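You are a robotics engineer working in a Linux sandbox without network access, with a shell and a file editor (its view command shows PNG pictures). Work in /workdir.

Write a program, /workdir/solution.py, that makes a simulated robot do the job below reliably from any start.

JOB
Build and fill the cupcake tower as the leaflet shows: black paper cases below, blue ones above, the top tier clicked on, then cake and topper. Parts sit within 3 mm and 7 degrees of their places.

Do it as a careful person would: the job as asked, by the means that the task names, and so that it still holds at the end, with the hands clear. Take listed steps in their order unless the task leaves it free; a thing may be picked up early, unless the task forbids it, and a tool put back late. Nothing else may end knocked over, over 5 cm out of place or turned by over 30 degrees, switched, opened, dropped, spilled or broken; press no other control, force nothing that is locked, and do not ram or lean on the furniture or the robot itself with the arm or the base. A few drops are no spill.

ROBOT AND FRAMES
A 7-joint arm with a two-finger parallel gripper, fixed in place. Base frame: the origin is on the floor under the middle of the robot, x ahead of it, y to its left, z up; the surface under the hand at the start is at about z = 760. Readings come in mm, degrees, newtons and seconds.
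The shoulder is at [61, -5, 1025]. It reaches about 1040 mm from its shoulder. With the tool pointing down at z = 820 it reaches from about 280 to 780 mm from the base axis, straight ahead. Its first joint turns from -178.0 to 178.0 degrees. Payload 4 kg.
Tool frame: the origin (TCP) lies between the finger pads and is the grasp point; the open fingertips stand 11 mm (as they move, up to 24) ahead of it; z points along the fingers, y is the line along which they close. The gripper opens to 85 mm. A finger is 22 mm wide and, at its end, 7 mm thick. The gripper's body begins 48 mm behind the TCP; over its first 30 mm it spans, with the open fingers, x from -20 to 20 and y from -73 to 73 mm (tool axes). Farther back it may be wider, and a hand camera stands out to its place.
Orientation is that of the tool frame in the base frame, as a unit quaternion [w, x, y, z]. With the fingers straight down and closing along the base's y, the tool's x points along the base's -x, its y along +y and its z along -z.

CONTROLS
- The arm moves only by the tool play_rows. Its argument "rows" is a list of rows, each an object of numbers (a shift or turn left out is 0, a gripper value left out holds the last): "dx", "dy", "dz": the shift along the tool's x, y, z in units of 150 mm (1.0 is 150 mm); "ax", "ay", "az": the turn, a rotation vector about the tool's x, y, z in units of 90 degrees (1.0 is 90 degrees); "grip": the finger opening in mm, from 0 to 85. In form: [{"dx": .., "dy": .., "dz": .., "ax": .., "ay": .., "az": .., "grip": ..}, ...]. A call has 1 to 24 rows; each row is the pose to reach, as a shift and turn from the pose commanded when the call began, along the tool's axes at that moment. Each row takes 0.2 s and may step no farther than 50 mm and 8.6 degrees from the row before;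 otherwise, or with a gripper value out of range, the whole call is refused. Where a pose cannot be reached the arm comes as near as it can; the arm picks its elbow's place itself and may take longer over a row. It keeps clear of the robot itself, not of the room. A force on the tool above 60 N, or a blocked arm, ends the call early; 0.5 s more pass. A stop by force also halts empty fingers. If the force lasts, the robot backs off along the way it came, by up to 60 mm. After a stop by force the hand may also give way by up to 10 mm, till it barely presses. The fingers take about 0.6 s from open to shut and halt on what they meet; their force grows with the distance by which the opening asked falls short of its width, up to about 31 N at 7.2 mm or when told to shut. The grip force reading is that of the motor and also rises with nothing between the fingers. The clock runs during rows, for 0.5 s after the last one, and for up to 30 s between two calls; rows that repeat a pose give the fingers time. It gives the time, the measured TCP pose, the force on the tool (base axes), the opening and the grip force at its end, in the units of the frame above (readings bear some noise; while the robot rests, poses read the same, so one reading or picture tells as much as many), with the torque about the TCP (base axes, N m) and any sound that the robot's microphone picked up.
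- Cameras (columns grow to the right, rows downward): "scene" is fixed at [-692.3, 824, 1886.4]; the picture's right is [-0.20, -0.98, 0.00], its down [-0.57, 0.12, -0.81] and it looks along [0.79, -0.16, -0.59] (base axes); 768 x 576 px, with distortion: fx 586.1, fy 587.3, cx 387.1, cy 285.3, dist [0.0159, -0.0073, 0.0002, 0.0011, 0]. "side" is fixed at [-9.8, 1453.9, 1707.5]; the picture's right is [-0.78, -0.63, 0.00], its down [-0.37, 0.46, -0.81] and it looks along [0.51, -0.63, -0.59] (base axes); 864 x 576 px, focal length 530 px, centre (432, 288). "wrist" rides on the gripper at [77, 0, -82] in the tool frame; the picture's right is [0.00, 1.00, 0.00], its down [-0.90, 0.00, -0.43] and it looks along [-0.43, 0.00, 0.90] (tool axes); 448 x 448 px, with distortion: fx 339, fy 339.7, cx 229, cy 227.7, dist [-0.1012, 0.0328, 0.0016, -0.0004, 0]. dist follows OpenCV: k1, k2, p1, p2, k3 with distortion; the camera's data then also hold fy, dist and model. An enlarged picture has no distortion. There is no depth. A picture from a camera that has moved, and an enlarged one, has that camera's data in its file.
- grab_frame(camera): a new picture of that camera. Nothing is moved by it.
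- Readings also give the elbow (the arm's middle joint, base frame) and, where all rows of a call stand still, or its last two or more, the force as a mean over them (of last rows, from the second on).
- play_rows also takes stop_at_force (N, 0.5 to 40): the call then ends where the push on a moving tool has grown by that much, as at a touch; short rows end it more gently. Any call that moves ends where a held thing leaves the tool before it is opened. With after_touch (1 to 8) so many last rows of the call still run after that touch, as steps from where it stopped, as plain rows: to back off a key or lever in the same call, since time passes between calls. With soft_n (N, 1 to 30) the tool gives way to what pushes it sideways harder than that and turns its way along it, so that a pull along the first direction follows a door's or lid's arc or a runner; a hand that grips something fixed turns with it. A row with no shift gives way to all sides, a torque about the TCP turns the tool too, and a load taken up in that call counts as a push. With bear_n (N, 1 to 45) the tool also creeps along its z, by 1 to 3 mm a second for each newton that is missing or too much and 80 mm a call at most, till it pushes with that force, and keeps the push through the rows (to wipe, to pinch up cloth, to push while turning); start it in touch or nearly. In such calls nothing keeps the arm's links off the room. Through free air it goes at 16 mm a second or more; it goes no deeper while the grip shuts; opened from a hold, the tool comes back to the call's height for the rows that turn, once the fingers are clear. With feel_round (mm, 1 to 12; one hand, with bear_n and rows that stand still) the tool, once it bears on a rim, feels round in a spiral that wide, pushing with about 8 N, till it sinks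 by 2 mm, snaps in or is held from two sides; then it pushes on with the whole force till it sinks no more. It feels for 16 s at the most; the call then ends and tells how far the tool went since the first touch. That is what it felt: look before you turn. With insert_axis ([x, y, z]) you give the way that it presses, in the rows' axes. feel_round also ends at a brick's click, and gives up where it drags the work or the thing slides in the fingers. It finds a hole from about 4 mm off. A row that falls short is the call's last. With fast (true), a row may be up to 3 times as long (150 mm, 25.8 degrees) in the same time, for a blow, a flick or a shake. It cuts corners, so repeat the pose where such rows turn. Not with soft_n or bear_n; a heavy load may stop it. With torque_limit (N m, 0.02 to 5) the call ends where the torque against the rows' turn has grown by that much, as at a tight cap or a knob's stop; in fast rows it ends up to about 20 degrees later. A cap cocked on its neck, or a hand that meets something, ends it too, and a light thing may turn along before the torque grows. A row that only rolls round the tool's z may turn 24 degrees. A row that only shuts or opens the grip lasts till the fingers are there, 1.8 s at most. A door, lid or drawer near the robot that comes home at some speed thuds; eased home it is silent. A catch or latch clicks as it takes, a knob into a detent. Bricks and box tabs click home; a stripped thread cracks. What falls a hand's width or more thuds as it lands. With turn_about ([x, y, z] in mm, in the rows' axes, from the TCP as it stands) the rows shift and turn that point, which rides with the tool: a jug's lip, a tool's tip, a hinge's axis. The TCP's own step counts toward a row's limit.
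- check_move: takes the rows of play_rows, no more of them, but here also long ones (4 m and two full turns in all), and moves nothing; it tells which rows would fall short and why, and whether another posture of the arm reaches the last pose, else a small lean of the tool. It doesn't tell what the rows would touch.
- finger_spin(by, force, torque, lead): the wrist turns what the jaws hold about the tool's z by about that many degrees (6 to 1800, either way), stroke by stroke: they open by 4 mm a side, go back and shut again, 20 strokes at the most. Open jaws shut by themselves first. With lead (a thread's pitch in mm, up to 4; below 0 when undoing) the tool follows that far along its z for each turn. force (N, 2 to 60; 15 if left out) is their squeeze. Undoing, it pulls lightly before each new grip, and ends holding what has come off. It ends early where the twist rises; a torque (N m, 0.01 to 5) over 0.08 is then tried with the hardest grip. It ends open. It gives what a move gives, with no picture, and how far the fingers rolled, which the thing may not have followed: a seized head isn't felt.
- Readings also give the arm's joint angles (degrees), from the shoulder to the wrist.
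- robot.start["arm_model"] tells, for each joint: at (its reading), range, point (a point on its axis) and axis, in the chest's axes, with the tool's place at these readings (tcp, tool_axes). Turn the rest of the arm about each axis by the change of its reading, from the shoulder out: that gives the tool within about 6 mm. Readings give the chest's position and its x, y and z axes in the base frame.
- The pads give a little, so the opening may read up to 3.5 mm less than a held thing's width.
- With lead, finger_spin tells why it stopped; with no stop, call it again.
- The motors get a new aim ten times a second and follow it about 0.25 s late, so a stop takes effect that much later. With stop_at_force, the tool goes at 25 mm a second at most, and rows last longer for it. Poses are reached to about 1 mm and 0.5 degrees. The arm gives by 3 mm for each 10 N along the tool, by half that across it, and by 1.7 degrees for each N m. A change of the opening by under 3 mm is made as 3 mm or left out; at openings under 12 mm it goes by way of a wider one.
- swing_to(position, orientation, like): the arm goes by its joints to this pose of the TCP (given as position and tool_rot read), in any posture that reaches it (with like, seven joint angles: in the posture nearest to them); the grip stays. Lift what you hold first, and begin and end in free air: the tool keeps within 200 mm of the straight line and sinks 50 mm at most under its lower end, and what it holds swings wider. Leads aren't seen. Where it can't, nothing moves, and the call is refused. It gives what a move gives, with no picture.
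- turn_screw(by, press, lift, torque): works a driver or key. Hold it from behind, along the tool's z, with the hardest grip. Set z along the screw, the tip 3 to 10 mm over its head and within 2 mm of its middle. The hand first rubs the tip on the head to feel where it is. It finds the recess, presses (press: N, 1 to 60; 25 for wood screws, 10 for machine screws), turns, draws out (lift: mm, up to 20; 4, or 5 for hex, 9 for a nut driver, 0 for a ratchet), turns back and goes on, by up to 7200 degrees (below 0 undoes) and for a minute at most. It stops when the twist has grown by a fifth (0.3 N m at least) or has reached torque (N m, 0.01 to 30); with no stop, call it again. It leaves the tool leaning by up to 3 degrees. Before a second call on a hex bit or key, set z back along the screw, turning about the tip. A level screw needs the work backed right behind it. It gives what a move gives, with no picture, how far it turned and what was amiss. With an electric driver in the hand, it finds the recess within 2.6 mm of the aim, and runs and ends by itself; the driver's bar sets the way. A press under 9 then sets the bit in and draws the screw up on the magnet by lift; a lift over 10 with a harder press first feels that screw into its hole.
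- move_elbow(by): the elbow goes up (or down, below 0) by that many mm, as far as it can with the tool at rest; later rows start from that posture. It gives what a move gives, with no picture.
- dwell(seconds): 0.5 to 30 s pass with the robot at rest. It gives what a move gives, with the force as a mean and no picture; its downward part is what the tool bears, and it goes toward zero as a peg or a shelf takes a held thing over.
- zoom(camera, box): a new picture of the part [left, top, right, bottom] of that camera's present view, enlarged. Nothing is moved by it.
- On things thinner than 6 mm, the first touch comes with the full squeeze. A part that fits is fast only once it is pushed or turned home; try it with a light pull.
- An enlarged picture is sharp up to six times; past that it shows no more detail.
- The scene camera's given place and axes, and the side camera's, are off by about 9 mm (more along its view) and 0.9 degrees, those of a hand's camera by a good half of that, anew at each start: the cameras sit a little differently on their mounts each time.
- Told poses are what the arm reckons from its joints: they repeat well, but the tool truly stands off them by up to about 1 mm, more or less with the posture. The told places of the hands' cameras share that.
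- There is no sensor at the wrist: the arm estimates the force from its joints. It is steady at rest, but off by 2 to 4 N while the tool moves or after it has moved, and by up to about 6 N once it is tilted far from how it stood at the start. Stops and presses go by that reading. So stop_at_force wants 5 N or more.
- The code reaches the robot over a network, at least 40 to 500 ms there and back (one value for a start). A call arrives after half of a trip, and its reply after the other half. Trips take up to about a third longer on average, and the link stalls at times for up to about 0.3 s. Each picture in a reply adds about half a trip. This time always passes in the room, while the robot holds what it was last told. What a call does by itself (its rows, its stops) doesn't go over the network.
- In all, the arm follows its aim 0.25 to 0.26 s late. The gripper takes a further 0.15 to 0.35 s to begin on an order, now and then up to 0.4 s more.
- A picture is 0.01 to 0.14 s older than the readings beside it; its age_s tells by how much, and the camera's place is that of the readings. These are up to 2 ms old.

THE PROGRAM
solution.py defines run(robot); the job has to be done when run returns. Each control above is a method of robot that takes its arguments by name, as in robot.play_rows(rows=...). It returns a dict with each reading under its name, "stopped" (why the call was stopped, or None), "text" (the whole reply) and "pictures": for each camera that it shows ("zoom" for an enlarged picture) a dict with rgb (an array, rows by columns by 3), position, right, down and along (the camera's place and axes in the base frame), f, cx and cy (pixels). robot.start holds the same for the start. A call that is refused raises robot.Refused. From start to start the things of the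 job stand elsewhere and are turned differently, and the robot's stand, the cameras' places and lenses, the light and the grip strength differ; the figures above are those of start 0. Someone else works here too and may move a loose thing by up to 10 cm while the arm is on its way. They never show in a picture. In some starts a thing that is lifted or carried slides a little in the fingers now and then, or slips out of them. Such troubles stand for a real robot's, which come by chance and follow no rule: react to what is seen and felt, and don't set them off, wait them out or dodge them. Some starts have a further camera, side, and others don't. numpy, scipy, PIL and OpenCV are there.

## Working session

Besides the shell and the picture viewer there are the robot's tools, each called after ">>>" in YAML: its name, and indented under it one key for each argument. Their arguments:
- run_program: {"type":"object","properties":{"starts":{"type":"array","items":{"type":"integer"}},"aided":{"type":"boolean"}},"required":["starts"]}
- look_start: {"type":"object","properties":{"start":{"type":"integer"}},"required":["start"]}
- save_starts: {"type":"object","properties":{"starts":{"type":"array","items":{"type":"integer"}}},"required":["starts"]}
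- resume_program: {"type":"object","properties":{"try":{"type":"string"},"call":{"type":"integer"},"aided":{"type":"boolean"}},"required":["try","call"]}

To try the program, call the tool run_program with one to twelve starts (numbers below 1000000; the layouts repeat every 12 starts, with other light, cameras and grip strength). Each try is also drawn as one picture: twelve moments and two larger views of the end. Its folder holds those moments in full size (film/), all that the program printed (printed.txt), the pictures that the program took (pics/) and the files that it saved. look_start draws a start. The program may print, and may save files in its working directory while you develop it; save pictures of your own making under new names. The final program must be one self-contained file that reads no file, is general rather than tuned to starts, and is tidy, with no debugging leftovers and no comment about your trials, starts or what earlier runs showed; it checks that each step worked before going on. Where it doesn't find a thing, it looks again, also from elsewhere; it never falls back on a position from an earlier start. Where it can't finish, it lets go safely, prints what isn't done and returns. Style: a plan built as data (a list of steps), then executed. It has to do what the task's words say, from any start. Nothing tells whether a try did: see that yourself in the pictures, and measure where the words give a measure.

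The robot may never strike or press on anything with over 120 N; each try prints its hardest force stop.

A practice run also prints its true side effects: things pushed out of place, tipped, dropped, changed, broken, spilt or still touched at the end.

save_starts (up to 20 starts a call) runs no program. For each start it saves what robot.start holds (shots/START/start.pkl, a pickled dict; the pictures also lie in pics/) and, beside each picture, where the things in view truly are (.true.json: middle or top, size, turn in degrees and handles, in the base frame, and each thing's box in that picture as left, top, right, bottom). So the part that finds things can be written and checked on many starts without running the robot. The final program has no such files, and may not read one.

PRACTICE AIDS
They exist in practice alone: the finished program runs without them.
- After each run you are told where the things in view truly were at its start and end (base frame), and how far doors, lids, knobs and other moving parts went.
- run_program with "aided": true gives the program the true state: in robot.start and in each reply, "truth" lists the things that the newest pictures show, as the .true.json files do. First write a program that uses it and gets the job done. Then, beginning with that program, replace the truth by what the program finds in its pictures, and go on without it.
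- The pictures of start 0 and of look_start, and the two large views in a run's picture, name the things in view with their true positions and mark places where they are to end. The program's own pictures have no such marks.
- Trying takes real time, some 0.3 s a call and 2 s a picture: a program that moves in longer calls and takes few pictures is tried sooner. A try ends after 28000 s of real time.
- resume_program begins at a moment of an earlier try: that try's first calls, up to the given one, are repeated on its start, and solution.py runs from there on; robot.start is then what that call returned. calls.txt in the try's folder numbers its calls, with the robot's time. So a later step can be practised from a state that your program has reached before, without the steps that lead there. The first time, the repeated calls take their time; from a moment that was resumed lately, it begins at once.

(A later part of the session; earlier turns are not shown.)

```bash
cd /workdir && diff -r src_bak12 src; cat src/g_arm.py
```

```text
diff -r src_bak12/g_arm.py src/g_arm.py
154a155,158
>     def inward(self, point):
>         """The level direction from the point toward the shoulder."""
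>         return unit((self.shoulder - point) * [1, 1, 0])
> 
157c161
<         inward = unit((self.shoulder - apply(T, -Z * self.hand)) * [1, 1, 0])
---
>         inward = self.inward(apply(T, -Z * self.hand))
diff -r src_bak12/i_build.py src/i_build.py
50a51,52
> SPLAY = .23                         # pressing down, the arm gives outward by this share of what it gives upward
> TOUCH_GIVE = 1.8                    # how far it gives upward as it sets a part down
252,253c254,255
<     def press(self, poses, force):
<         self.arm.play(poses, bear_n=force, insert_axis=(self.arm.command[:3, :3].T @ -Z).tolist())
---
>     def press(self, poses, force, way=-Z):
>         self.arm.play(poses, bear_n=force, insert_axis=(self.arm.command[:3, :3].T @ unit(way)).tolist())
277,279c279,281
<         """Presses the held part down; tells whether it was heard to click."""
<         for force in (30, 42):
<             self.press([self.arm.command] * 10, force)
---
>         """Presses the held part down, and inward as much as the arm gives outward; tells whether it was heard to click."""
>         for force in (25, 32, 42):
>             self.press([self.arm.command] * 10, force, SPLAY * self.arm.inward(self.arm.pose[:3, 3]) - Z)
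383c385
<         """The seats. A part that can wobble is set against the near side of its hole, where it stays more upright."""
---
>         """Where to aim for the seats. A part that can wobble is set against its hole's near side, to stay more upright."""
386,387c388,390
<         lean = pose(turn=step.joint.wobble * unit(np.cross(Z, self.arm.shoulder - pivot[:3, 3])))
<         return [pivot @ lean @ inv(pivot) @ seat for seat in seats]
---
>         inward, wobble = self.arm.inward(pivot[:3, 3]), step.joint.wobble
>         allowance = pose(turn=wobble * np.cross(Z, inward)) if wobble else pose(SPLAY * TOUCH_GIVE * inward)
>         return [pivot @ allowance @ inv(pivot) @ seat for seat in seats]
# ---------------------------------------------------------------- the hand, and room for it

DOWN = pose(turn=Y * 180)
LENS = np.array([[0, -.903, -.43, 77], [1, 0, 0, 0], [0, -.43, .903, -82], [0, 0, 0, 1]])
WIDE = 85.0


def tip_reach(opening):
    """How far the fingertips stand ahead of the TCP."""
    return np.sqrt(57.15 ** 2 - (opening / 2 - 5.6) ** 2) - 33.0


def finger_corners(opening):
    """Corner points of the two fingers in the tool frame."""
    tip = tip_reach(opening)
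    return [np.array([(x * half, side * (opening / 2 + y), tip + z) for x in (-1, 1)
                      for half, y, z in ((12, -1, 1), (12, 8.5, 1), (13, 17, -38), (13, -1, -42))]) for side in (-1, 1)]


def hand_balls(opening):
    """Balls (x, y, z, radius) that fill the fingers, the gripper, its camera and the wrist."""
    tip, half = tip_reach(opening), opening / 2
    finger = [(x, half + 4, tip - back, 4.3) for x in (-7.5, 0, 7.5) for back in (3.5, 11)]
    finger += [(x, half + 6, tip - back, 6.5) for x in (-5.5, 5.5) for back in (20, 31)]
    finger += [(0, half + 12, tip - 48, 16), (0, half + 13, tip - 68, 19), (0, half + 8, -80, 20), (0, 18, -72, 22),
               (62, 28, -140, 26)]
    body = [(0, 0, -108, 42), (86, 0, -98, 23), (60, 0, -118, 18), (-44, 0, -108, 29)]
    body += [(0, 0, -z, 48) for z in (150, 195, 240, 280, 315)]
    return np.array(body + [(x, side * y, z, r) for x, y, z, r in finger for side in (-1, 1)])


BOARD = 9.0                                         # thickness of the boards
LEAFLET_WIDTH, LEAFLET_HEIGHT, LEAFLET_LEAN = 420.0, 297.0, 28.0
BACKDROP = [(300, -40, 100), (0, 120, 260), (0, 300, 700)]      # decorations: from this far aside and back, this high
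CRUISE = 90.0                                       # no loose part stands this high
MARGIN = 14.0                                       # the room that the hand leaves on its way
ROWS = 22                                           # poses in one call
GRID = 5.0
STRIP = np.stack(np.meshgrid(np.arange(-680, 680, GRID), np.arange(-380, 0, GRID), 0, indexing="ij"), -1)[:, :, 0]


@dataclass
class Room:
    """What is known to stand about. The table's frame lies at the leaflet's foot: x to the right, y away."""
    level: float = 760.0
    table: np.ndarray = None
    cloth: np.ndarray = None        # over the strip before the leaflet: how far bare cloth reaches all round; below 0 off it
    things: list = field(default_factory=list)

    def clearance(self, poses, balls, ignore=()):
        """The least distance between the balls and anything else, for each pose of the tool."""
        poses = np.asarray(poses)
        p = np.einsum("nij,bj->nbi", poses[:, :3, :3], balls[:, :3]) + poses[:, None, :3, 3]
        gap = p[..., 2] - self.level
        if self.table is not None:
            x, y, z = np.moveaxis(apply(inv(self.table), p), -1, 0)
            lean = np.radians(LEAFLET_LEAN)
            gap = np.minimum(gap, outside(z * np.sin(lean) - y * np.cos(lean), np.abs(x) - LEAFLET_WIDTH / 2,
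                                          z - LEAFLET_HEIGHT * np.cos(lean)))
            for aside, back, height in BACKDROP:
                gap = np.minimum(gap, outside(aside - np.abs(x), back - y, z - height))
            if self.cloth is not None:
                cells = (np.stack([x, y]) - STRIP[0, 0, :2, None, None]) / GRID
                gap = np.minimum(gap, outside(map_coordinates(self.cloth, cells, order=1), z - BOARD))
        for thing in self.things:
            if thing not in ignore:
                gap = np.minimum(gap, thing.distance(p))
        return (gap - balls[:, 3]).min(axis=1)


def lean_and_yaw(T):
    """Splits a tool orientation into a yaw of the upright tool, and a lean about a level axis."""
    upright = aligned(T, -Z)
    return turn_of(T @ inv(upright)), bearing(-upright[:3, 0])


def tool(at, yaw, lean=(0, 0, 0)):
    """The tool pointing down with its camera looking toward the yaw, then leant."""
    return placed(pose(turn=lean) @ spin(yaw) @ DOWN, at)


def between(A, B, whole_turns=0, step=20.0):
    """Poses from A (left out) to B; turning and shifting go together."""
    (lean_a, yaw_a), (lean_b, yaw_b) = lean_and_yaw(A), lean_and_yaw(B)
    turn, shift = wrap(yaw_b - yaw_a) + 360 * whole_turns, B[:3, 3] - A[:3, 3]
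    count = int(np.ceil(max(norm(shift) / step, (1.2 * abs(turn) + norm(lean_b - lean_a)) / 7.5, 1e-6)))
    return [tool(A[:3, 3] + shift * s, yaw_a + turn * s, lean_a + (lean_b - lean_a) * s)
            for s in np.arange(1, count + 1) / count]


class Trouble(Exception):
    """A step has gone wrong; the scene has to be looked at again."""


class Slip(Trouble):
    """The held part has lost touch with the fingers, if only for a moment."""


class Arm:
    """Moves the tool, and knows what it can reach."""

    def __init__(self, robot, room):
        self.robot, self.room, self.load = robot, room, None
        model = robot.start["arm_model"]
        joints = np.array(model["point"])
        self.shoulder = np.array(robot.start["chest position"]) + [*joints[0, :2], joints[1, 2]]
        self.upper, self.fore = norm(joints[3] - joints[1]), norm(joints[5] - joints[3])
        self.hand = norm(np.array(model["tcp"]) - joints[5])
        self.read(robot.start)

    def read(self, reply, command=None):
        """Takes in a reply. Each move lands a little beside the commanded pose, so that one is tracked as well."""
        w, x, y, z = reply["tool_rot"]
        self.reply, self.opening = reply, min(reply["opening"], WIDE)
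        self.pose = self.command = pose(reply["position"], Rotation.from_quat([x, y, z, w]).as_rotvec(degrees=True))
        if command is not None:
            miss = inv(command) @ self.pose
            if norm(miss[:3, 3]) < 1.7 and norm(turn_of(miss)) < .8:
                self.command = command @ pose(.3 * miss[:3, 3], .3 * turn_of(miss))

    def posture(self, poses):
        """With the elbow up: the wrist's distance from the shoulder, and the last three joints' angles."""
        poses = np.asarray(poses)
        wrist = poses[:, :3, 3] - self.hand * poses[:, :3, 2] - self.shoulder
        span = norm(wrist)
        corner = np.arccos(np.clip((self.fore ** 2 + span ** 2 - self.upper ** 2) / (2 * self.fore * span), -1, 1))
        slope = np.arccos(wrist[:, 2] / span) + corner
        forearm = Rotation.from_euler("ZY", np.c_[np.arctan2(wrist[:, 1], wrist[:, 0]), slope])
        R = forearm.inv().as_matrix() @ poses[:, :3, :3]
        return (span, -np.degrees(np.arctan2(R[:, 1, 2], R[:, 0, 2])), np.degrees(np.arccos(np.clip(R[:, 2, 2], -1, 1))),
                -np.degrees(np.arctan2(-R[:, 2, 1], R[:, 2, 0])))

    def ease(self, poses, angles=None):
        """How far each pose is from the arm's limits (mm or degrees); below 0 it is out of reach."""
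        span, twist, bend, roll = angles or self.posture(poses)
        return np.min([self.upper + self.fore - 3 - span, (span - 275) / 3, 150 - np.abs(twist), bend - 18, 114 - bend,
                       162 - np.abs(roll)], axis=0)

    def can_follow(self, poses):
        """Whether the poses lead no farther beyond the arm's limits than it is now, and leave the wrist unwound."""
        span, twist, bend, roll = self.posture([self.pose, *poses])
        roll = np.unwrap(roll, period=360)
        roll -= 360 * np.round((roll[0] - self.reply["joint angles"][6]) / 360)
        ease = self.ease(None, (span, np.unwrap(twist, period=360), bend, roll))
        return ease.min() >= min(ease[0] - 3, -1.5) and abs(roll[-1]) <= 180

    def carried(self):
        """The held part, if any, where it is now."""
        return [Thing(self.load.kind, self.pose @ self.load.pose)] if self.load else []

    def balls(self, opening=None):
        balls = hand_balls(self.opening if opening is None else opening)
        return balls if self.load is None else np.vstack([balls, np.pad(self.load.hull(), ((0, 0), (0, 1)))])

    def inward(self, point):
        """The level direction from the point toward the shoulder."""
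        return unit((self.shoulder - point) * [1, 1, 0])

    def within_reach(self, T, most_bend=110.0):
        """T, drawn in toward the shoulder as far as the arm's length and the wrist's bend demand."""
        inward = self.inward(apply(T, -Z * self.hand))
        poses = [placed(T, T[:3, 3] + inward * distance) for distance in range(0, 500, 5)]
        span, _, bend, _ = self.posture(poses)
        return poses[np.argmax((span < self.upper + self.fore - 10) & (bend < most_bend))]

    def route(self, goal, room_at_ends=MARGIN):
        """The lowest clear way to the goal that passes over all loose things, as legs of poses; None if there is none."""
        start, balls = self.command, self.balls()
        near_start, near_goal = np.minimum(self.room.clearance([start, goal], balls) - 1, room_at_ends)
        safe = [T[2, 3] + max(self.room.level + CRUISE - np.min(apply(T, balls[:, :3])[:, 2] - balls[:, 3]), 0)
                for T in (start, goal)]
        direct = norm(start[:2, 3] - goal[:2, 3]) < 30 or safe == [start[2, 3], goal[2, 3]]
        ways = [([start, goal], [max(min(near_start, near_goal), 1)])] * int(direct)
        for height in max(safe) + np.arange(0, 330, 25):
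            over = [self.within_reach(raised(T, height - T[2, 3])) for T in (start, goal)]
            for upright in ([], [self.within_reach(aligned(T, -Z)) for T in over]):
                ways.append(([start, over[0], *upright, over[1], goal],
                             [near_start, *[MARGIN] * (1 + len(upright)), near_goal]))
        for (stops, margins), turns in itertools.product(ways, (0, 1, -1)):
            legs = [[A, *between(A, B, turns * (i == len(margins) // 2), 20 if self.load else 32)]
                    for i, (A, B) in enumerate(zip(stops, stops[1:]))]
            if self.can_follow(sum(legs, [])) and all(self.room.clearance(leg, balls).min() >= margin
                                                      for leg, margin in zip(legs, margins)):
                return [leg[1:] for leg in legs if len(leg) > 2 or np.abs(leg[0] - leg[1]).max() > .01]
        return self.route(goal, 3) if room_at_ends > 3 else None

    def rows(self, poses, grip=None):
        return [dict(zip(("dx", "dy", "dz", "ax", "ay", "az"), np.r_[step[:3, 3] / 150, turn_of(step) / 90].tolist()),
                     **({} if grip is None else {"grip": float(grip)})) for step in inv(self.command) @ np.array(poses)]

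    def play(self, poses, grip=None, **options):
        """Plays the poses; gives why that was stopped, or None."""
        for part in (poses[i:i + ROWS] for i in range(0, len(poses), ROWS)):
            reply = self.robot.play_rows(rows=self.rows(part, grip), **options)
            free = not reply["stopped"] and "bear_n" not in options
            self.read(reply, part[-1] if free else None)
            if reply["stopped"] or free and norm(self.pose[:3, 3] - part[-1][:3, 3]) > 12:
                return reply["stopped"] or "it fell short"
        return None

    def slide(self, goal, step=12.0, **options):
        """A straight move."""
        return self.play(between(self.command, goal, step=step), **options)

    def feel(self, goal, force):
        """A straight move that ends at a touch. The force reading wavers, so it takes two stops in one place."""
        for _ in range(4):
            start = self.pose
            if not self.slide(goal, stop_at_force=force) or norm(self.pose[:3, 3] - goal[:3, 3]) < 2.5:
                return True
            if norm(self.pose[:3, 3] - start[:3, 3]) < 1.5:
                break
        return False

    def unmirror(self):
        """Swings the arm into its plain posture if its shoulder or wrist stands the other way round."""
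        joints, toward = self.reply["joint angles"], bearing(self.pose[:3, 3] - self.shoulder)
        if (abs(wrap(joints[0] - toward)) > 95 or joints[5] < 0) and self.room.clearance([self.pose], self.balls())[0] > 80:
            roll = np.copysign(90, joints[6])
            goal = self.within_reach(tool(self.pose[:3, 3], toward - roll))
            x, y, z, w = Rotation.from_matrix(goal[:3, :3]).as_quat().tolist()
            self.read(self.robot.swing_to(position=goal[:3, 3].tolist(), orientation=[w, x, y, z],
                                          like=[float(toward), 20, 0, 80, 0, 80, float(roll)]))

    def meets_mast(self, poses):
        """Whether the arm, where it is beside the mast on the robot's stand, would come too near that."""
        beside = self.reply["joint angles"][0] > 80 or bearing(self.pose[:3, 3] - self.shoulder) > 80
        return beside and "body" in self.robot.check_move(rows=self.rows(poses[:ROWS]))["text"]

    def sidestep(self):
        """Takes the arm forward, away from the mast; tells whether it could."""
        for shift in ([70, 0, -60], [50, 50, -40], [90, 0, 0], [60, 60, 0], [0, 60, -60]):
            way = between(self.command, pose(shift) @ self.command)
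            free = self.can_follow(way) and self.room.clearance(way, self.balls()).min() > 2 * MARGIN
            if free and not self.meets_mast(way) and not self.play(way):
                P('sidestep', shift)
                return True
        return False

    def travel(self, goal, sidesteps=3):
        self.unmirror()
        legs = self.route(goal)
        if legs is None:
            raise Trouble("there is no clear way for the arm")
        for leg in legs:
            if abs(self.reply["joint angles"][2]) > 35 and len(leg) > 5:
                self.read(self.robot.move_elbow(by=200))
            if sidesteps and self.meets_mast(leg) and self.sidestep():
                return self.travel(goal, sidesteps - 1)
            stopped = self.play(leg)
            if stopped and "body" in stopped and sidesteps and self.sidestep():
                return self.travel(goal, sidesteps - 1)
            if stopped:
                raise (Slip if "left the tool" in stopped else Trouble)("the arm was stopped on its way: " + stopped)

    def grip(self, opening):
        if self.load or abs(opening - self.opening) > 2:
            self.play([self.command] * 4, min(opening, WIDE))
```

```bash
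cd /workdir && cat src/h_eyes.py; cat dev.py; cat exp7.py; cat tr.sh; cat o96.py; cat o97.py; cat ed.py; cat resume.py
```

```text
# ---------------------------------------------------------------- looking

class Eyes:
    """Takes pictures, and keeps the room's things where the pictures show them."""

    def __init__(self, robot, arm, room):
        self.robot, self.arm, self.room = robot, arm, room
        self.mount, self.white = np.eye(4), None
        self.wrist = robot.start["pictures"]["wrist"]
        self.outlooks = itertools.cycle([(50, 33), (105, 20), (25, 36), (75, 38), (125, 25)])

    def picture(self, camera, box):
        return self.robot.zoom(camera=camera, box=[int(edge) for edge in box])["pictures"]["zoom"]

    def view(self, thing=None, margin=12.0):
        """What the hand's camera sees, enlarged round the thing."""
        size = np.array(self.wrist["rgb"].shape[1::-1])
        box, blur = (0, 0, *size), 4.0
        if thing is not None:
            p = apply(inv(self.arm.pose @ LENS @ self.mount), thing.middle)
            half = int(np.clip(self.wrist["f"] * (thing.kind.size + margin) / p[2], 40, size.min() / 2))
            centre = np.clip([self.wrist["cx"], self.wrist["cy"]] + self.wrist["f"] * p[:2] / p[2], half, size - half)
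            box, blur = (*(centre - half), *(centre + half)), 2.3 * size[0] / (thing.kind.size + margin)
        fingers = [apply(self.arm.pose, corners) for corners in finger_corners(self.arm.opening)]
        return View(self.picture("wrist", box), self.mount, fingers, self.white, blur)

    def aim(self, target, turn, slant, distance):
        """Brings the camera to look at the target, so far off the vertical, and turned from looking away from the robot."""
        yaw = bearing(target - self.arm.shoulder) + turn
        upright = tool((0, 0, 0), yaw, heading(yaw - 90) * (slant - angle_between(LENS[:3, 2], Z)))
        camera = upright @ LENS
        for farther in (0, 60, -60, 120, -120):
            goal = self.arm.within_reach(placed(upright, target - (distance + farther) * camera[:3, 2] - camera[:3, 3]), 180)
            if self.room.clearance([goal], self.arm.balls(WIDE))[0] > 20 and self.arm.route(goal) is not None:
                self.arm.travel(goal)
                self.arm.grip(WIDE)
                return True
        return False

    def views_from(self, stations, thing=None):
        return [self.view(thing) for station in stations if self.aim(*station)]

    def places_to_try(self):
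        """Where the fixed cameras show something like the bottom tier; then all round."""
        level = Z * self.room.level
        places = around(level + self.arm.shoulder * [1, 1, 0], 900, 10)
        places = places[(norm(places - level) > 250) & (places[:, 0] > -200)]
        for camera, picture in self.robot.start["pictures"].items():
            if camera != "wrist":
                views = [View(self.picture(camera, (0, 0, *picture["rgb"].shape[1::-1])))]
                yield from (T[:3, 3] for T in guesses(views, BOTTOM, places, 2))
        yield from (level + 600 * heading(angle) for angle in (45, 15, -15, -45, 75, -75))

    def find_table(self):
        """Finds the bottom tier and the leaflet; the tier also tells how the camera sits on the hand."""
        for place in self.places_to_try():
            for _ in range(2):
                first = self.views_from([(place + Z * 28, -70, 25, 420)])
                for T in guesses(first, BOTTOM, around(place, 220, 8), 1):
                    self.white, place = first[0].white, T[:3, 3]
                    if refine(first, BOTTOM, T, [], (15, 15, 15, 1, 1, 8), (14, 8, 4, 2))[1] > .4:
                        tier = self.calibrate(T)
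                        if tier is not None:
                            return tier
        raise Trouble("the bottom tier is not to be seen")

    def calibrate(self, T):
        target = T[:3, 3] + Z * 28
        stations = [(-90, 40, 340), (-90, 25, 210), (-140, 5, 330), (180, 0, 330),
                    (160, 25, 210), (140, 15, 330), (90, 35, 340), (60, 25, 210)]
        views = self.views_from([(target, *station) for station in stations])
        T, met, mount = fit(views, BOTTOM, T, T, [15, 15, 10, 0, 0, 8], (18, 10, 5, 2.5, 1.2), mount=self.mount)
        table, clear = leaflet_foot(views, T[:3, 3])
        if len(views) < 4 or met < .6 or clear < .4:
            return None
        self.mount, self.room.level, self.room.table = mount, T[2, 3], table
        T = T @ spin(60 * peg_scores(views, T @ pose(Z * 36), (0, 60, 120)).argmax())
        return Thing(BOTTOM, T @ spin(180 * (T[:3, 1] @ table[:3, 1] < 0)), seated=True)

    def grounds(self, views, seated):
        """Where loose parts may be, on the table and on the tiers, with the views in which the tower doesn't mislead."""
        places = np.vstack([apply(self.room.table, STRIP.reshape(-1, 3) + Z * z) for z in (0, BOARD)])
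        grounds = [([view.without(seated) for view in views], places)]
        for tier in (thing for thing in seated if thing.kind in (BOTTOM, MIDDLE)):
            radius, _, top = tier.kind.solids[0]
            higher = [thing for thing in seated if thing.pose[2, 3] > tier.pose[2, 3]]
            places = around(apply(tier.pose, Z * (top - 2)), radius, GRID)
            grounds.append(([view.without(higher, tier) for view in views], places))
        return grounds

    def survey(self, kinds):
        """Looks over the table for loose parts of these kinds, from more sides while some are missing or doubtful."""
        room, views = self.room, []
        loose, seated = ([thing for thing in room.things if thing.seated == state] for state in (False, True))
        targets = [apply(room.table, [x, -170, 20]) for x in (-440, -160, 160, 440)]
        for turn, slant in itertools.islice(self.outlooks, 2):
            views += self.views_from([(target, turn, slant, 400) for target in targets] +
                                     [(target, -turn, slant, 400) for target in targets[::-1]])
            loose, doubtful = find(self.grounds(views, seated), Counter(kinds), seated, loose)
            P('survey', len(kinds), len(loose), len(doubtful))
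            if len(loose) == len(kinds):
                break
        room.things = seated + loose + doubtful
        self.map_cloth([view.without(room.things) for view in views])

    def map_cloth(self, views):
        points = apply(self.room.table, STRIP + Z * BOARD / 2)
        unseen = ~np.any([view.shows(view.project(points)) for view in views], axis=0)
        nearest = tuple(distance_transform_edt(unseen, return_distances=False, return_indices=True))
        bare = np.pad(share(views, points, CLOTH)[nearest] > .5, 1)
        inside = np.where(bare, distance_transform_edt(bare) - .5, .5 - distance_transform_edt(~bare))
        self.room.cloth = GRID * inside[1:-1, 1:-1]

    def measure(self, thing, views, slack, reaches=(6, 3, 1.5, 1)):
        """Fits a thing anew; tells whether it was there (None if it is hidden). Of a seated one only the edges count."""
        others = [other for other in self.room.things + self.arm.carried() if other is not thing]
        T, met = refine(views, thing.kind, thing.pose, others, slack, reaches)
        seen = met > .45 if thing.seated else met > .55 and likeness(views, thing.kind, T) > .45
        DEBUG('measure', thing.kind.name, T, thing.pose, met, likeness(views, thing.kind, T))
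        if seen:
            thing.move_to(T)
        return None if np.isnan(met) else bool(seen)

    def inspect(self, thing, views=()):
        """Measures a thing from two sides, taking the views that are lacking; tells whether it was there."""
        others = [other for other in self.room.things if other is not thing]

        def worth(turn):
            toward = heading(bearing(thing.middle - self.arm.shoulder) + turn)
            sight = thing.middle + np.arange(30, 200, 10)[:, None] * unit(Z - toward)
            across = [abs(np.cross(toward, heading(bearing(thing.middle - view.eye)))[2]) for view in views]
            return min([20] + [other.distance(sight).min() for other in others]) + 12 * sum(across)

        views, turns = list(views), [-45, 45, -70, 70, -95, 95, -125, 125]
        while turns and len(views) < 2:
            turn = max(turns, key=worth)
            turns.remove(turn)
            views += self.views_from([(thing.middle, turn, 45 if abs(turn) < 100 else 30, 240 + thing.kind.size)], thing)
        near, far = ((3, 3, 3, 4, 4, 4), (5, 2.5, 1.2, 1)), ((6, 6, 8, 8, 8, 10), (13, 8, 4, 2, 1))
        if thing.kind.twins_of(thing.pose):
            ways = [refine(views, thing.kind, T, others, *near)[0] for T in [thing.pose, *thing.kind.twins_of(thing.pose)]]
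            P('twins', [round(float(sharpness(views, thing.kind, T)), 4) for T in ways])
            thing.pose = max(ways, key=lambda T: sharpness(views, thing.kind, T))
        return self.measure(thing, views, *near) or self.measure(thing, views, *far)

    def slide_of(self, views, held):
        """How far the held part has slid down, going by its colours; and how well they then fit."""
        slides = np.arange(-4, 16, .5)
        scores = rate(views, held.kind, held.pose, -slides[:, None] * Z, False, 121)
        P('slide', slides[scores.argmax()], scores.max().round(2))
        return slides[scores.argmax()], scores.max()

    def measure_slide(self):
        """Follows the held part if it has slid down in the fingers; tells whether it is there."""
        held = self.arm.carried()[0]
        slide, score = self.slide_of([self.view(held, 18)], held)
        if score > .5 and abs(slide) > 1:
            self.arm.load.pose = inv(self.arm.pose) @ raised(held.pose, -slide)
        return score > .5

    def measure_load(self, hold):
        """Sees how the held part, maybe squashed, slid or swung, sits in the fingers; gives the view if it is there."""
        arm = self.arm
        held = arm.carried()[0]
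        views = [self.view(held, 18)]
        pads = placed(arm.pose, apply(held.pose, Z * hold.height))
        squash = min((arm.opening + 1) / hold.width, 1) if held.kind.soft else 1
        squashing = arm.pose @ np.diag([1, squash, 1, 1]) @ inv(arm.pose)
        others = [other for other in self.room.things if norm(other.middle - held.middle) < 220]
        rolling = np.array([0, 0, 0, 8, 0, 8]) * (len(hold.rolls) > 1)
        near = (rolling + [.8, .4, 2.5, .7, 2.5, 1.5], (4, 2, 1, 1))
        rolled = ([1, .5, 2.5, 3, 4, 2], (5, 3, 2, 1, 1))
        far = (rolling + [4, .5, 8, 5 if held.kind.soft else 1, 10, 4], (13, 8, 4, 2, 1))

        def attempt(start, slack, reaches):
            T, met, _ = fit(views, held.kind, squashing @ start, pads, slack, reaches, others)
            DEBUG('load', held.kind.name, inv(arm.pose) @ mended(inv(squashing) @ T), arm.load.pose, met, 0)
            return met, mended(inv(squashing) @ T)

        def mishaps():
            """Where else it may be, how good a fit makes it needless to try there, and how much better it has to fit."""
            if held.kind in (CHOCOLATE, VANILLA):
                yield held.pose, rolled, .9, .04
            if met < .8:
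                yield raised(held.pose, -self.slide_of(views, held)[0]), near, .8, .12
            yield held.pose, far, .8, .12
            for swing in (20, -20, 40, -40, 60, -60):
                yield nudged(held.pose, pads, [0, 0, 0, 0, swing, 0]), far, .6, .12

        met, T = attempt(held.pose, *near)
        for start, scope, enough, gain in mishaps():
            if met < enough:
                better, moved = attempt(start, *scope)
                if better > max(met + gain, .55) and (not held.kind.soft or likeness(views, held.kind, squashing @ moved) > .4):
                    met, T = better, moved
        if met < .45:
            return None
        held.move_to(T)
        arm.load.pose = inv(arm.pose) @ held.pose
        return views


# ---- development helpers (not part of the final program)
import pickle, time as _time
_LOG=[]
def P(*a):
    with open('log.txt','a') as f: f.write(' '.join(str(x) for x in a)+'\n')
class Spy:
    """logs every call and keeps the pictures"""
    def __init__(s,robot): s._r=robot; s.start=robot.start; s.Refused=robot.Refused; s.state=robot.start; s.truth=robot.start.get('truth'); s.n=0
    def __getattr__(s,name):
        def call(**kw):
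            r=getattr(s._r,name)(**kw); s.n+=1
            if r.get('truth'): s.truth=r['truth']
            if 'position' in r:
                s.state=r
                extra=[l for l in r['text'].split('\n') if l.split(':')[0] not in ('clock','position','tool_rot','ft_force','ft_torque','opening','grip_force','joint angles','elbow','chest position','chest axes') and not l.startswith('joints allow')]
                o={k:v for k,v in kw.items() if k!='rows'}
                g=kw['rows'][-1].get('grip') if 'rows' in kw else None
                P('  #%d'%s.n,name[:4],len(kw.get('rows',[])),'g=%.1f'%g if g is not None else '',o or '',r['clock'],r['position'],'j',[int(round(x)) for x in r['joint angles']],'F',r['ft_force'],'o',r['opening'],r['grip_force'],r['stopped'] or '',extra or '')
            elif r['pictures']:
                pic=list(r['pictures'].values())[0]
                _LOG.append(dict(n=s.n,tag=TAG[0],pic=pic,state={k:v for k,v in s.state.items() if k not in('pictures','truth','arm_model')},truth=r.get('truth')))
                P('  #%d'%s.n,'pic',len(_LOG)-1,TAG[0],kw.get('box'))
            else: P('  #%d'%s.n,name,r['text'][:200])
            return r
        return call
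    def save(s): pickle.dump(_LOG,open('log.pkl','wb'))
TAG=['']
def sh(T): return f'{T[:3,3].round(1)} y{bearing(T[:3,0]):.1f} t{tilt_of(T):.1f}'
def DEBUG(what,name,T,T0,met,rt):
    D=inv(T0)@T; P(what,name[-12:],sh(T),'d',(T[:3,3]-T0[:3,3]).round(1),turn_of(T@inv(T0)).round(1),'met %.2f rate %.2f'%(met,rt))
def dump(b): pickle.dump(dict(mount=b.eyes.mount,white=b.eyes.white,table=b.room.table,cloth=b.room.cloth,things=[(t.kind.name,t.pose) for t in b.room.things]),open('state.pkl','wb'))
KINDS={k.name:k for k in (BOTTOM,MIDDLE,TOP,CAKE,RED_PILLAR,BLUE_PILLAR,TOPPER,CHOCOLATE,VANILLA)}
_SNAPS={}
def snap(b,i):
    """the builder's state before step i, for resume_program"""
    r=b.robot; th=b.room.things
    _SNAPS[i]=dict(n=r.n,mount=b.eyes.mount,white=b.eyes.white,table=b.room.table,level=b.room.level,cloth=None if b.room.cloth is None else b.room.cloth.astype(np.float16),
        things=[(t.kind.name,t.pose,t.seated) for t in th],done=[th.index(s.thing) if s.thing else None for s in b.plan],
        start={k:v for k,v in r.start.items() if k in('arm_model','chest position')},wrist={k:(v if k!='rgb' else v.shape) for k,v in b.eyes.wrist.items()})
    pickle.dump(_SNAPS,open('snaps.pkl','wb'))
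def restore(robot,S):
    robot.start=dict(robot.start,**S['start']); robot.start['pictures']={'wrist':dict(S['wrist'],rgb=np.zeros(S['wrist']['rgb'],np.uint8))}; robot.n=S['n']
    b=Builder(robot,make_plan()); b.eyes.mount,b.eyes.white=S['mount'],S['white']; b.room.table,b.room.level,b.room.cloth=S['table'],S['level'],S['cloth'].astype(float)
    b.room.things=[Thing(KINDS[n],T,s) for n,T,s in S['things']]
    for s,k in zip(b.plan,S['done']): s.thing=None if k is None else b.room.things[k]
    return b
_print=print
def print(*a,**k):
    if not str(a[0] if a else '').startswith(('Looking again','The ')): _print(*a,**k)
SKIP=(); RESUME=None; LAST=99
def run(robot):
    robot=Spy(robot)
    if RESUME:
        import base64,zlib
        first,S=pickle.loads(zlib.decompress(base64.b64decode(RESUME))); b=restore(robot,S); dump(b)
    else: first,b=0,Builder(robot,make_plan())
    try:
        for i,step in enumerate(b.plan):
            if i<first or i in SKIP or i>LAST: continue
            snap(b,i); P('=== step',i,step.kind.name,'call',robot.n); f=b.carry_out(step)
            if i==0: dump(b)
            if f: b.hand.let_go(); P('FAILED',f); print('FAILED',i,f); break
        else: print('DONE')
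    finally: robot.save()
#!/bin/bash
# troubles and oddities of a run: tr.sh RUN
for d in /workdir/runs/$1*; do echo "## $(basename $d): $(cat $d/printed.txt | tail -1)"
awk '/^=== step/{s=$3; c=$NF} /TROUBLE|FAILED|DROP/{print "  s" s "@" c, $0} /^judge/{n[s]++; if(n[s]>1) print "  s" s, "again", $0} /^dragged/{printf "  s%s dragged %.1f\n", s, $2}' $d/log.txt | cut -c1-130 | uniq -c | sed -E 's/^ +1 //; s/^ +//'
done
import pickle,glob,sys,numpy as np,re
R={}
for d in sorted(sum((glob.glob(f'runs/{r}_*') for r in sys.argv[1:]),[])):
    try: L=pickle.load(open(d+'/log.pkl','rb')); S=pickle.load(open(d+'/state.pkl','rb'))
    except Exception as e: continue
    if 'DONE' not in open(d+'/printed.txt').read(): continue
    last={}
    for e in L:
        for t in e['truth'] or []:
            c=np.array(t['centre'])
            if 'cupcake' in t['name']:
                if c[2]>800 and 'bottom tier' in last and abs(c[2]-(807 if 'choc' in t['name'] else 887))<1.5:
                    k=[k for k,v in last.items() if v['name']==t['name'] and np.linalg.norm(v['centre']-c)<20]
                    last[k[0] if k else t['name']+str(len(last))]=t
            else: last[t['name']]=t
    R[d[5:]]=dict(last=last,bottom=S['things'][0][1],log=[l for l in open(d+'/log.txt') if l.startswith(('measure','judge','===','lean','dragged'))])
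pickle.dump(R,open('ends.pkl','wb')); print(len(R))
import pickle,numpy as np,re
R=pickle.load(open('ends.pkl','rb'))
def rt(v,b):
    u=(b-[61,-5])/np.linalg.norm(b-[61,-5]); return np.array([v@u,u[0]*v[1]-u[1]*v[0]])
C=lambda t:np.array(t['centre'][:2])
A={}
def add(k,v): A.setdefault(k,[]).append(v)
for n,r in R.items():
    l=r['last']; b=C(l['bottom tier']); by=l['bottom tier']['yaw']
    ch=['bottom tier','red banded pillar','middle tier','blue banded pillar','little iced cake','life ring topper']
    for p,c in zip(ch,ch[1:]): add(c+' - parent',rt(C(l[c])-C(l[p]),b)); add(c+' - root',rt(C(l[c])-b,b))
    my=(l['middle tier']['yaw']-by+45)%90-45; add('yaw',[my,0])
    def near(c,o,yaw,R,n):
        a=np.radians(yaw+360/n*np.arange(n)); d=c-o-R*np.c_[np.cos(a),np.sin(a)]; return d[np.linalg.norm(d,axis=1).argmin()]
    worst=0
    for t in l.values():
        if 'choc' in t['name']:
            d=near(C(t),b,by,76.1,6)
            if np.linalg.norm(d)<10: add('choc',rt(d,b))
        if 'vanilla' in t['name']:
            add('van - parent',rt(near(C(t),C(l['middle tier']),by+my+45,52.1,4),b)); add('van - root',rt(near(C(t),b,by+45,52.1,4),b))
    add('told bottom - true',rt(r['bottom'][:2,3]-b,b))
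    m=[x for x in r['log'] if x.startswith('measure topper')][-1]
for k,v in A.items():
    v=np.array(v); n=np.linalg.norm(v,axis=1)
    print('%-32s n%3d mean'%(k,len(v)),v.mean(0).round(2),'sd',v.std(0).round(2),'max %.1f'%n.max(),'>2.5: %d >=3: %d'%((n>2.5).sum(),(n>=3).sum()))
def sub(f,a,b):
    f='/workdir/src/'+f if '/' not in f else f
    s=open(f).read(); assert s.count(a)==1,(f,a,s.count(a)); open(f,'w').write(s.replace(a,b))
# python3 resume.py RUN STEP [extra python line]: builds a solution.py that goes on from that step; prints the call number
import sys,glob,pickle,base64,zlib,subprocess
d=glob.glob(f'/workdir/runs/{sys.argv[1]}*')[0]; i=int(sys.argv[2]); S=pickle.load(open(d+'/snaps.pkl','rb'))[i]
open('/tmp/res.py','w').write('RESUME=%r\n'%base64.b64encode(zlib.compress(pickle.dumps((i,S))))+'\n'.join(sys.argv[3:])+'\n')
subprocess.run(['python3','/workdir/build.py','/workdir/dev.py','/workdir/exp7.py','/tmp/res.py']); print(d,'call',S['n'])
```

```bash
cd /workdir && python3 o96.py 069 && python3 o97.py; ./tr.sh 069; cat o102.py; grep -n "def move_to" -A14 src/*.py
```

```text
12
red banded pillar - parent       n 12 mean [ 0.21 -0.27] sd [0.52 0.34] max 1.4 >2.5: 0 >=3: 0
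red banded pillar - root         n 12 mean [ 0.21 -0.27] sd [0.52 0.34] max 1.4 >2.5: 0 >=3: 0
middle tier - parent             n 12 mean [ 0.15 -0.08] sd [0.39 0.49] max 1.0 >2.5: 0 >=3: 0
middle tier - root               n 12 mean [ 0.36 -0.35] sd [0.6  0.56] max 1.4 >2.5: 0 >=3: 0
blue banded pillar - parent      n 12 mean [0.33 0.1 ] sd [0.4  0.37] max 1.0 >2.5: 0 >=3: 0
blue banded pillar - root        n 12 mean [ 0.69 -0.25] sd [0.51 0.46] max 1.4 >2.5: 0 >=3: 0
little iced cake - parent        n 12 mean [-0.32 -0.14] sd [0.36 0.58] max 1.4 >2.5: 0 >=3: 0
little iced cake - root          n 12 mean [ 0.37 -0.39] sd [0.52 0.73] max 1.4 >2.5: 0 >=3: 0
life ring topper - parent        n 12 mean [ 0.18 -0.  ] sd [1.1  1.19] max 2.2 >2.5: 0 >=3: 0
life ring topper - root          n 12 mean [ 0.55 -0.39] sd [0.81 1.63] max 3.6 >2.5: 2 >=3: 2
yaw                              n 12 mean [0.17 0.  ] sd [1.46 0.  ] max 4.0 >2.5: 1 >=3: 1
choc                             n 72 mean [0.07 0.13] sd [0.66 0.64] max 1.6 >2.5: 0 >=3: 0
van - parent                     n 48 mean [0.08 0.06] sd [0.76 0.81] max 2.4 >2.5: 0 >=3: 0
van - root                       n 48 mean [ 0.44 -0.29] sd [1.3  1.28] max 4.6 >2.5: 7 >=3: 5
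told bottom - true               n 12 mean [ 0.47 -0.19] sd [0.38 0.59] max 1.5 >2.5: 0 >=3: 0
## 069_start340: DONE
s9 dragged -2.0
s9 dragged -1.6
s9 dragged 0.0
## 069_start341: DONE
s9 dragged -0.0
## 069_start342: DONE
s9 dragged 0.4
## 069_start343: DONE
s9 dragged -2.8
s9 dragged -1.1
## 069_start344: DONE
s9 dragged 1.1
s10 again judge [-1.1 -0.1  1.9] turn 1.5
## 069_start345: DONE
s7@178 TROUBLE the cupcake in a black case is no longer where it was
s9 dragged -0.2
## 069_start347: DONE
s9 dragged -1.6
s9 dragged -1.2
s9 dragged -0.4
## 069_start348: DONE
s4 again judge [-0.7 -0.   0.7] turn 1.4
s9 dragged 0.1
## 069_start349: DONE
s3@88 TROUBLE the cupcake in a black case is no longer where it was
s9 dragged -0.2
## 069_start382: DONE
s9 dragged 1.0
## 069_start386: DONE
s9 dragged -0.4
## 069_start387: DONE
s7 again judge [-1.1  0.2  0.5] turn 1.5
s9 dragged -1.6
s9 dragged -0.9
import pickle,numpy as np,re
E=dict(pickle.load(open('ends_old.pkl','rb')),**pickle.load(open('ends_069.pkl','rb')))
w=lambda a:(a+45)%90-45
A=[]
num=lambda s:np.array([float(x) for x in s.replace(',',' ').split()])
for n,r in E.items():
    l=r['last']; txt=open('runs/'+n+'/log.txt').read()
    by=float(re.findall(r'measure bottom tier \[[^\]]*\] y([-\d.]+)',txt)[-1]); my=float(re.findall(r'measure middle tier \[[^\]]*\] y([-\d.]+)',txt)[-1])
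    blk=txt.split('=== step 14')[1].split('=== step')[0].split('\n')
    i=[i for i,x in enumerate(blk) if 'bear_n' in x]
    ax=num(re.search(r"insert_axis': \[([^\]]*)\]",blk[i[0]]).group(1)); lean=np.degrees(np.arccos(ax[2]))
    pos=lambda x:num(re.search(r'\[([^\]]*)\] j',x).group(1))
    a=pos([x for x in blk[:i[0]] if ' play ' in x][-1]); b=pos(blk[i[-1]]); u=a[:2]-[61,-5]; u/=np.linalg.norm(u)
    seen,true=w(my-by),w(l['middle tier']['yaw']-l['bottom tier']['yaw'])
    A.append((seen,true,lean,(b-a)[:2]@u,np.cross(np.r_[u,0],b-a)[2],(b-a)[2],len(i)))
    if abs(true)>=2: print(n,np.round(A[-1],1))
A=np.array(A); print('seen sd %.2f true sd %.2f change sd %.2f (rounding .41)'%(A[:,0].std(),A[:,1].std(),(A[:,1]-A[:,0]).std()))
for lo,hi in((0,5),(5,14),(14,30)):
    B=A[(A[:,2]>=lo)&(A[:,2]<hi)]; print('lean',lo,hi,len(B),'change sd %.2f'%(B[:,1]-B[:,0]).std(),'move',B[:,3:6].mean(0).round(1),B[:,3:6].std(0).round(1))
src/c_kinds.py:58:    def move_to(self, T):
src/c_kinds.py-59-        """Takes a new pose. A lying cake keeps its roll: that shows poorly, and counts only once it is upright."""
src/c_kinds.py-60-        self.pose = aligned(placed(self.pose, T[:3, 3]), T[:3, 2]) if self.kind.soft and tilt_of(T) > 45 else T
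src/c_kinds.py-61-
src/c_kinds.py-62-    def distance(self, points):
src/c_kinds.py-63-        """How far the points are outside it."""
src/c_kinds.py-64-        p = apply(inv(self.pose), points)
src/c_kinds.py-65-        r = np.hypot(p[..., 0], p[..., 1])
src/c_kinds.py-66-        return np.min([outside(r - radius, np.abs(p[..., 2] - (low + high) / 2) - (high - low) / 2)
src/c_kinds.py-67-                       for radius, low, high in self.kind.solids], axis=0)
src/c_kinds.py-68-
src/c_kinds.py-69-    def hull(self, margin=0.0):
src/c_kinds.py-70-        """Points all over it."""
src/c_kinds.py-71-        return apply(self.pose, [r * heading(a) + Z * z for radius, low, high in self.kind.solids
src/c_kinds.py-72-                                 for r in np.arange(radius + margin, 0, -22) for z in (low, (low + high) / 2, high + margin)
```

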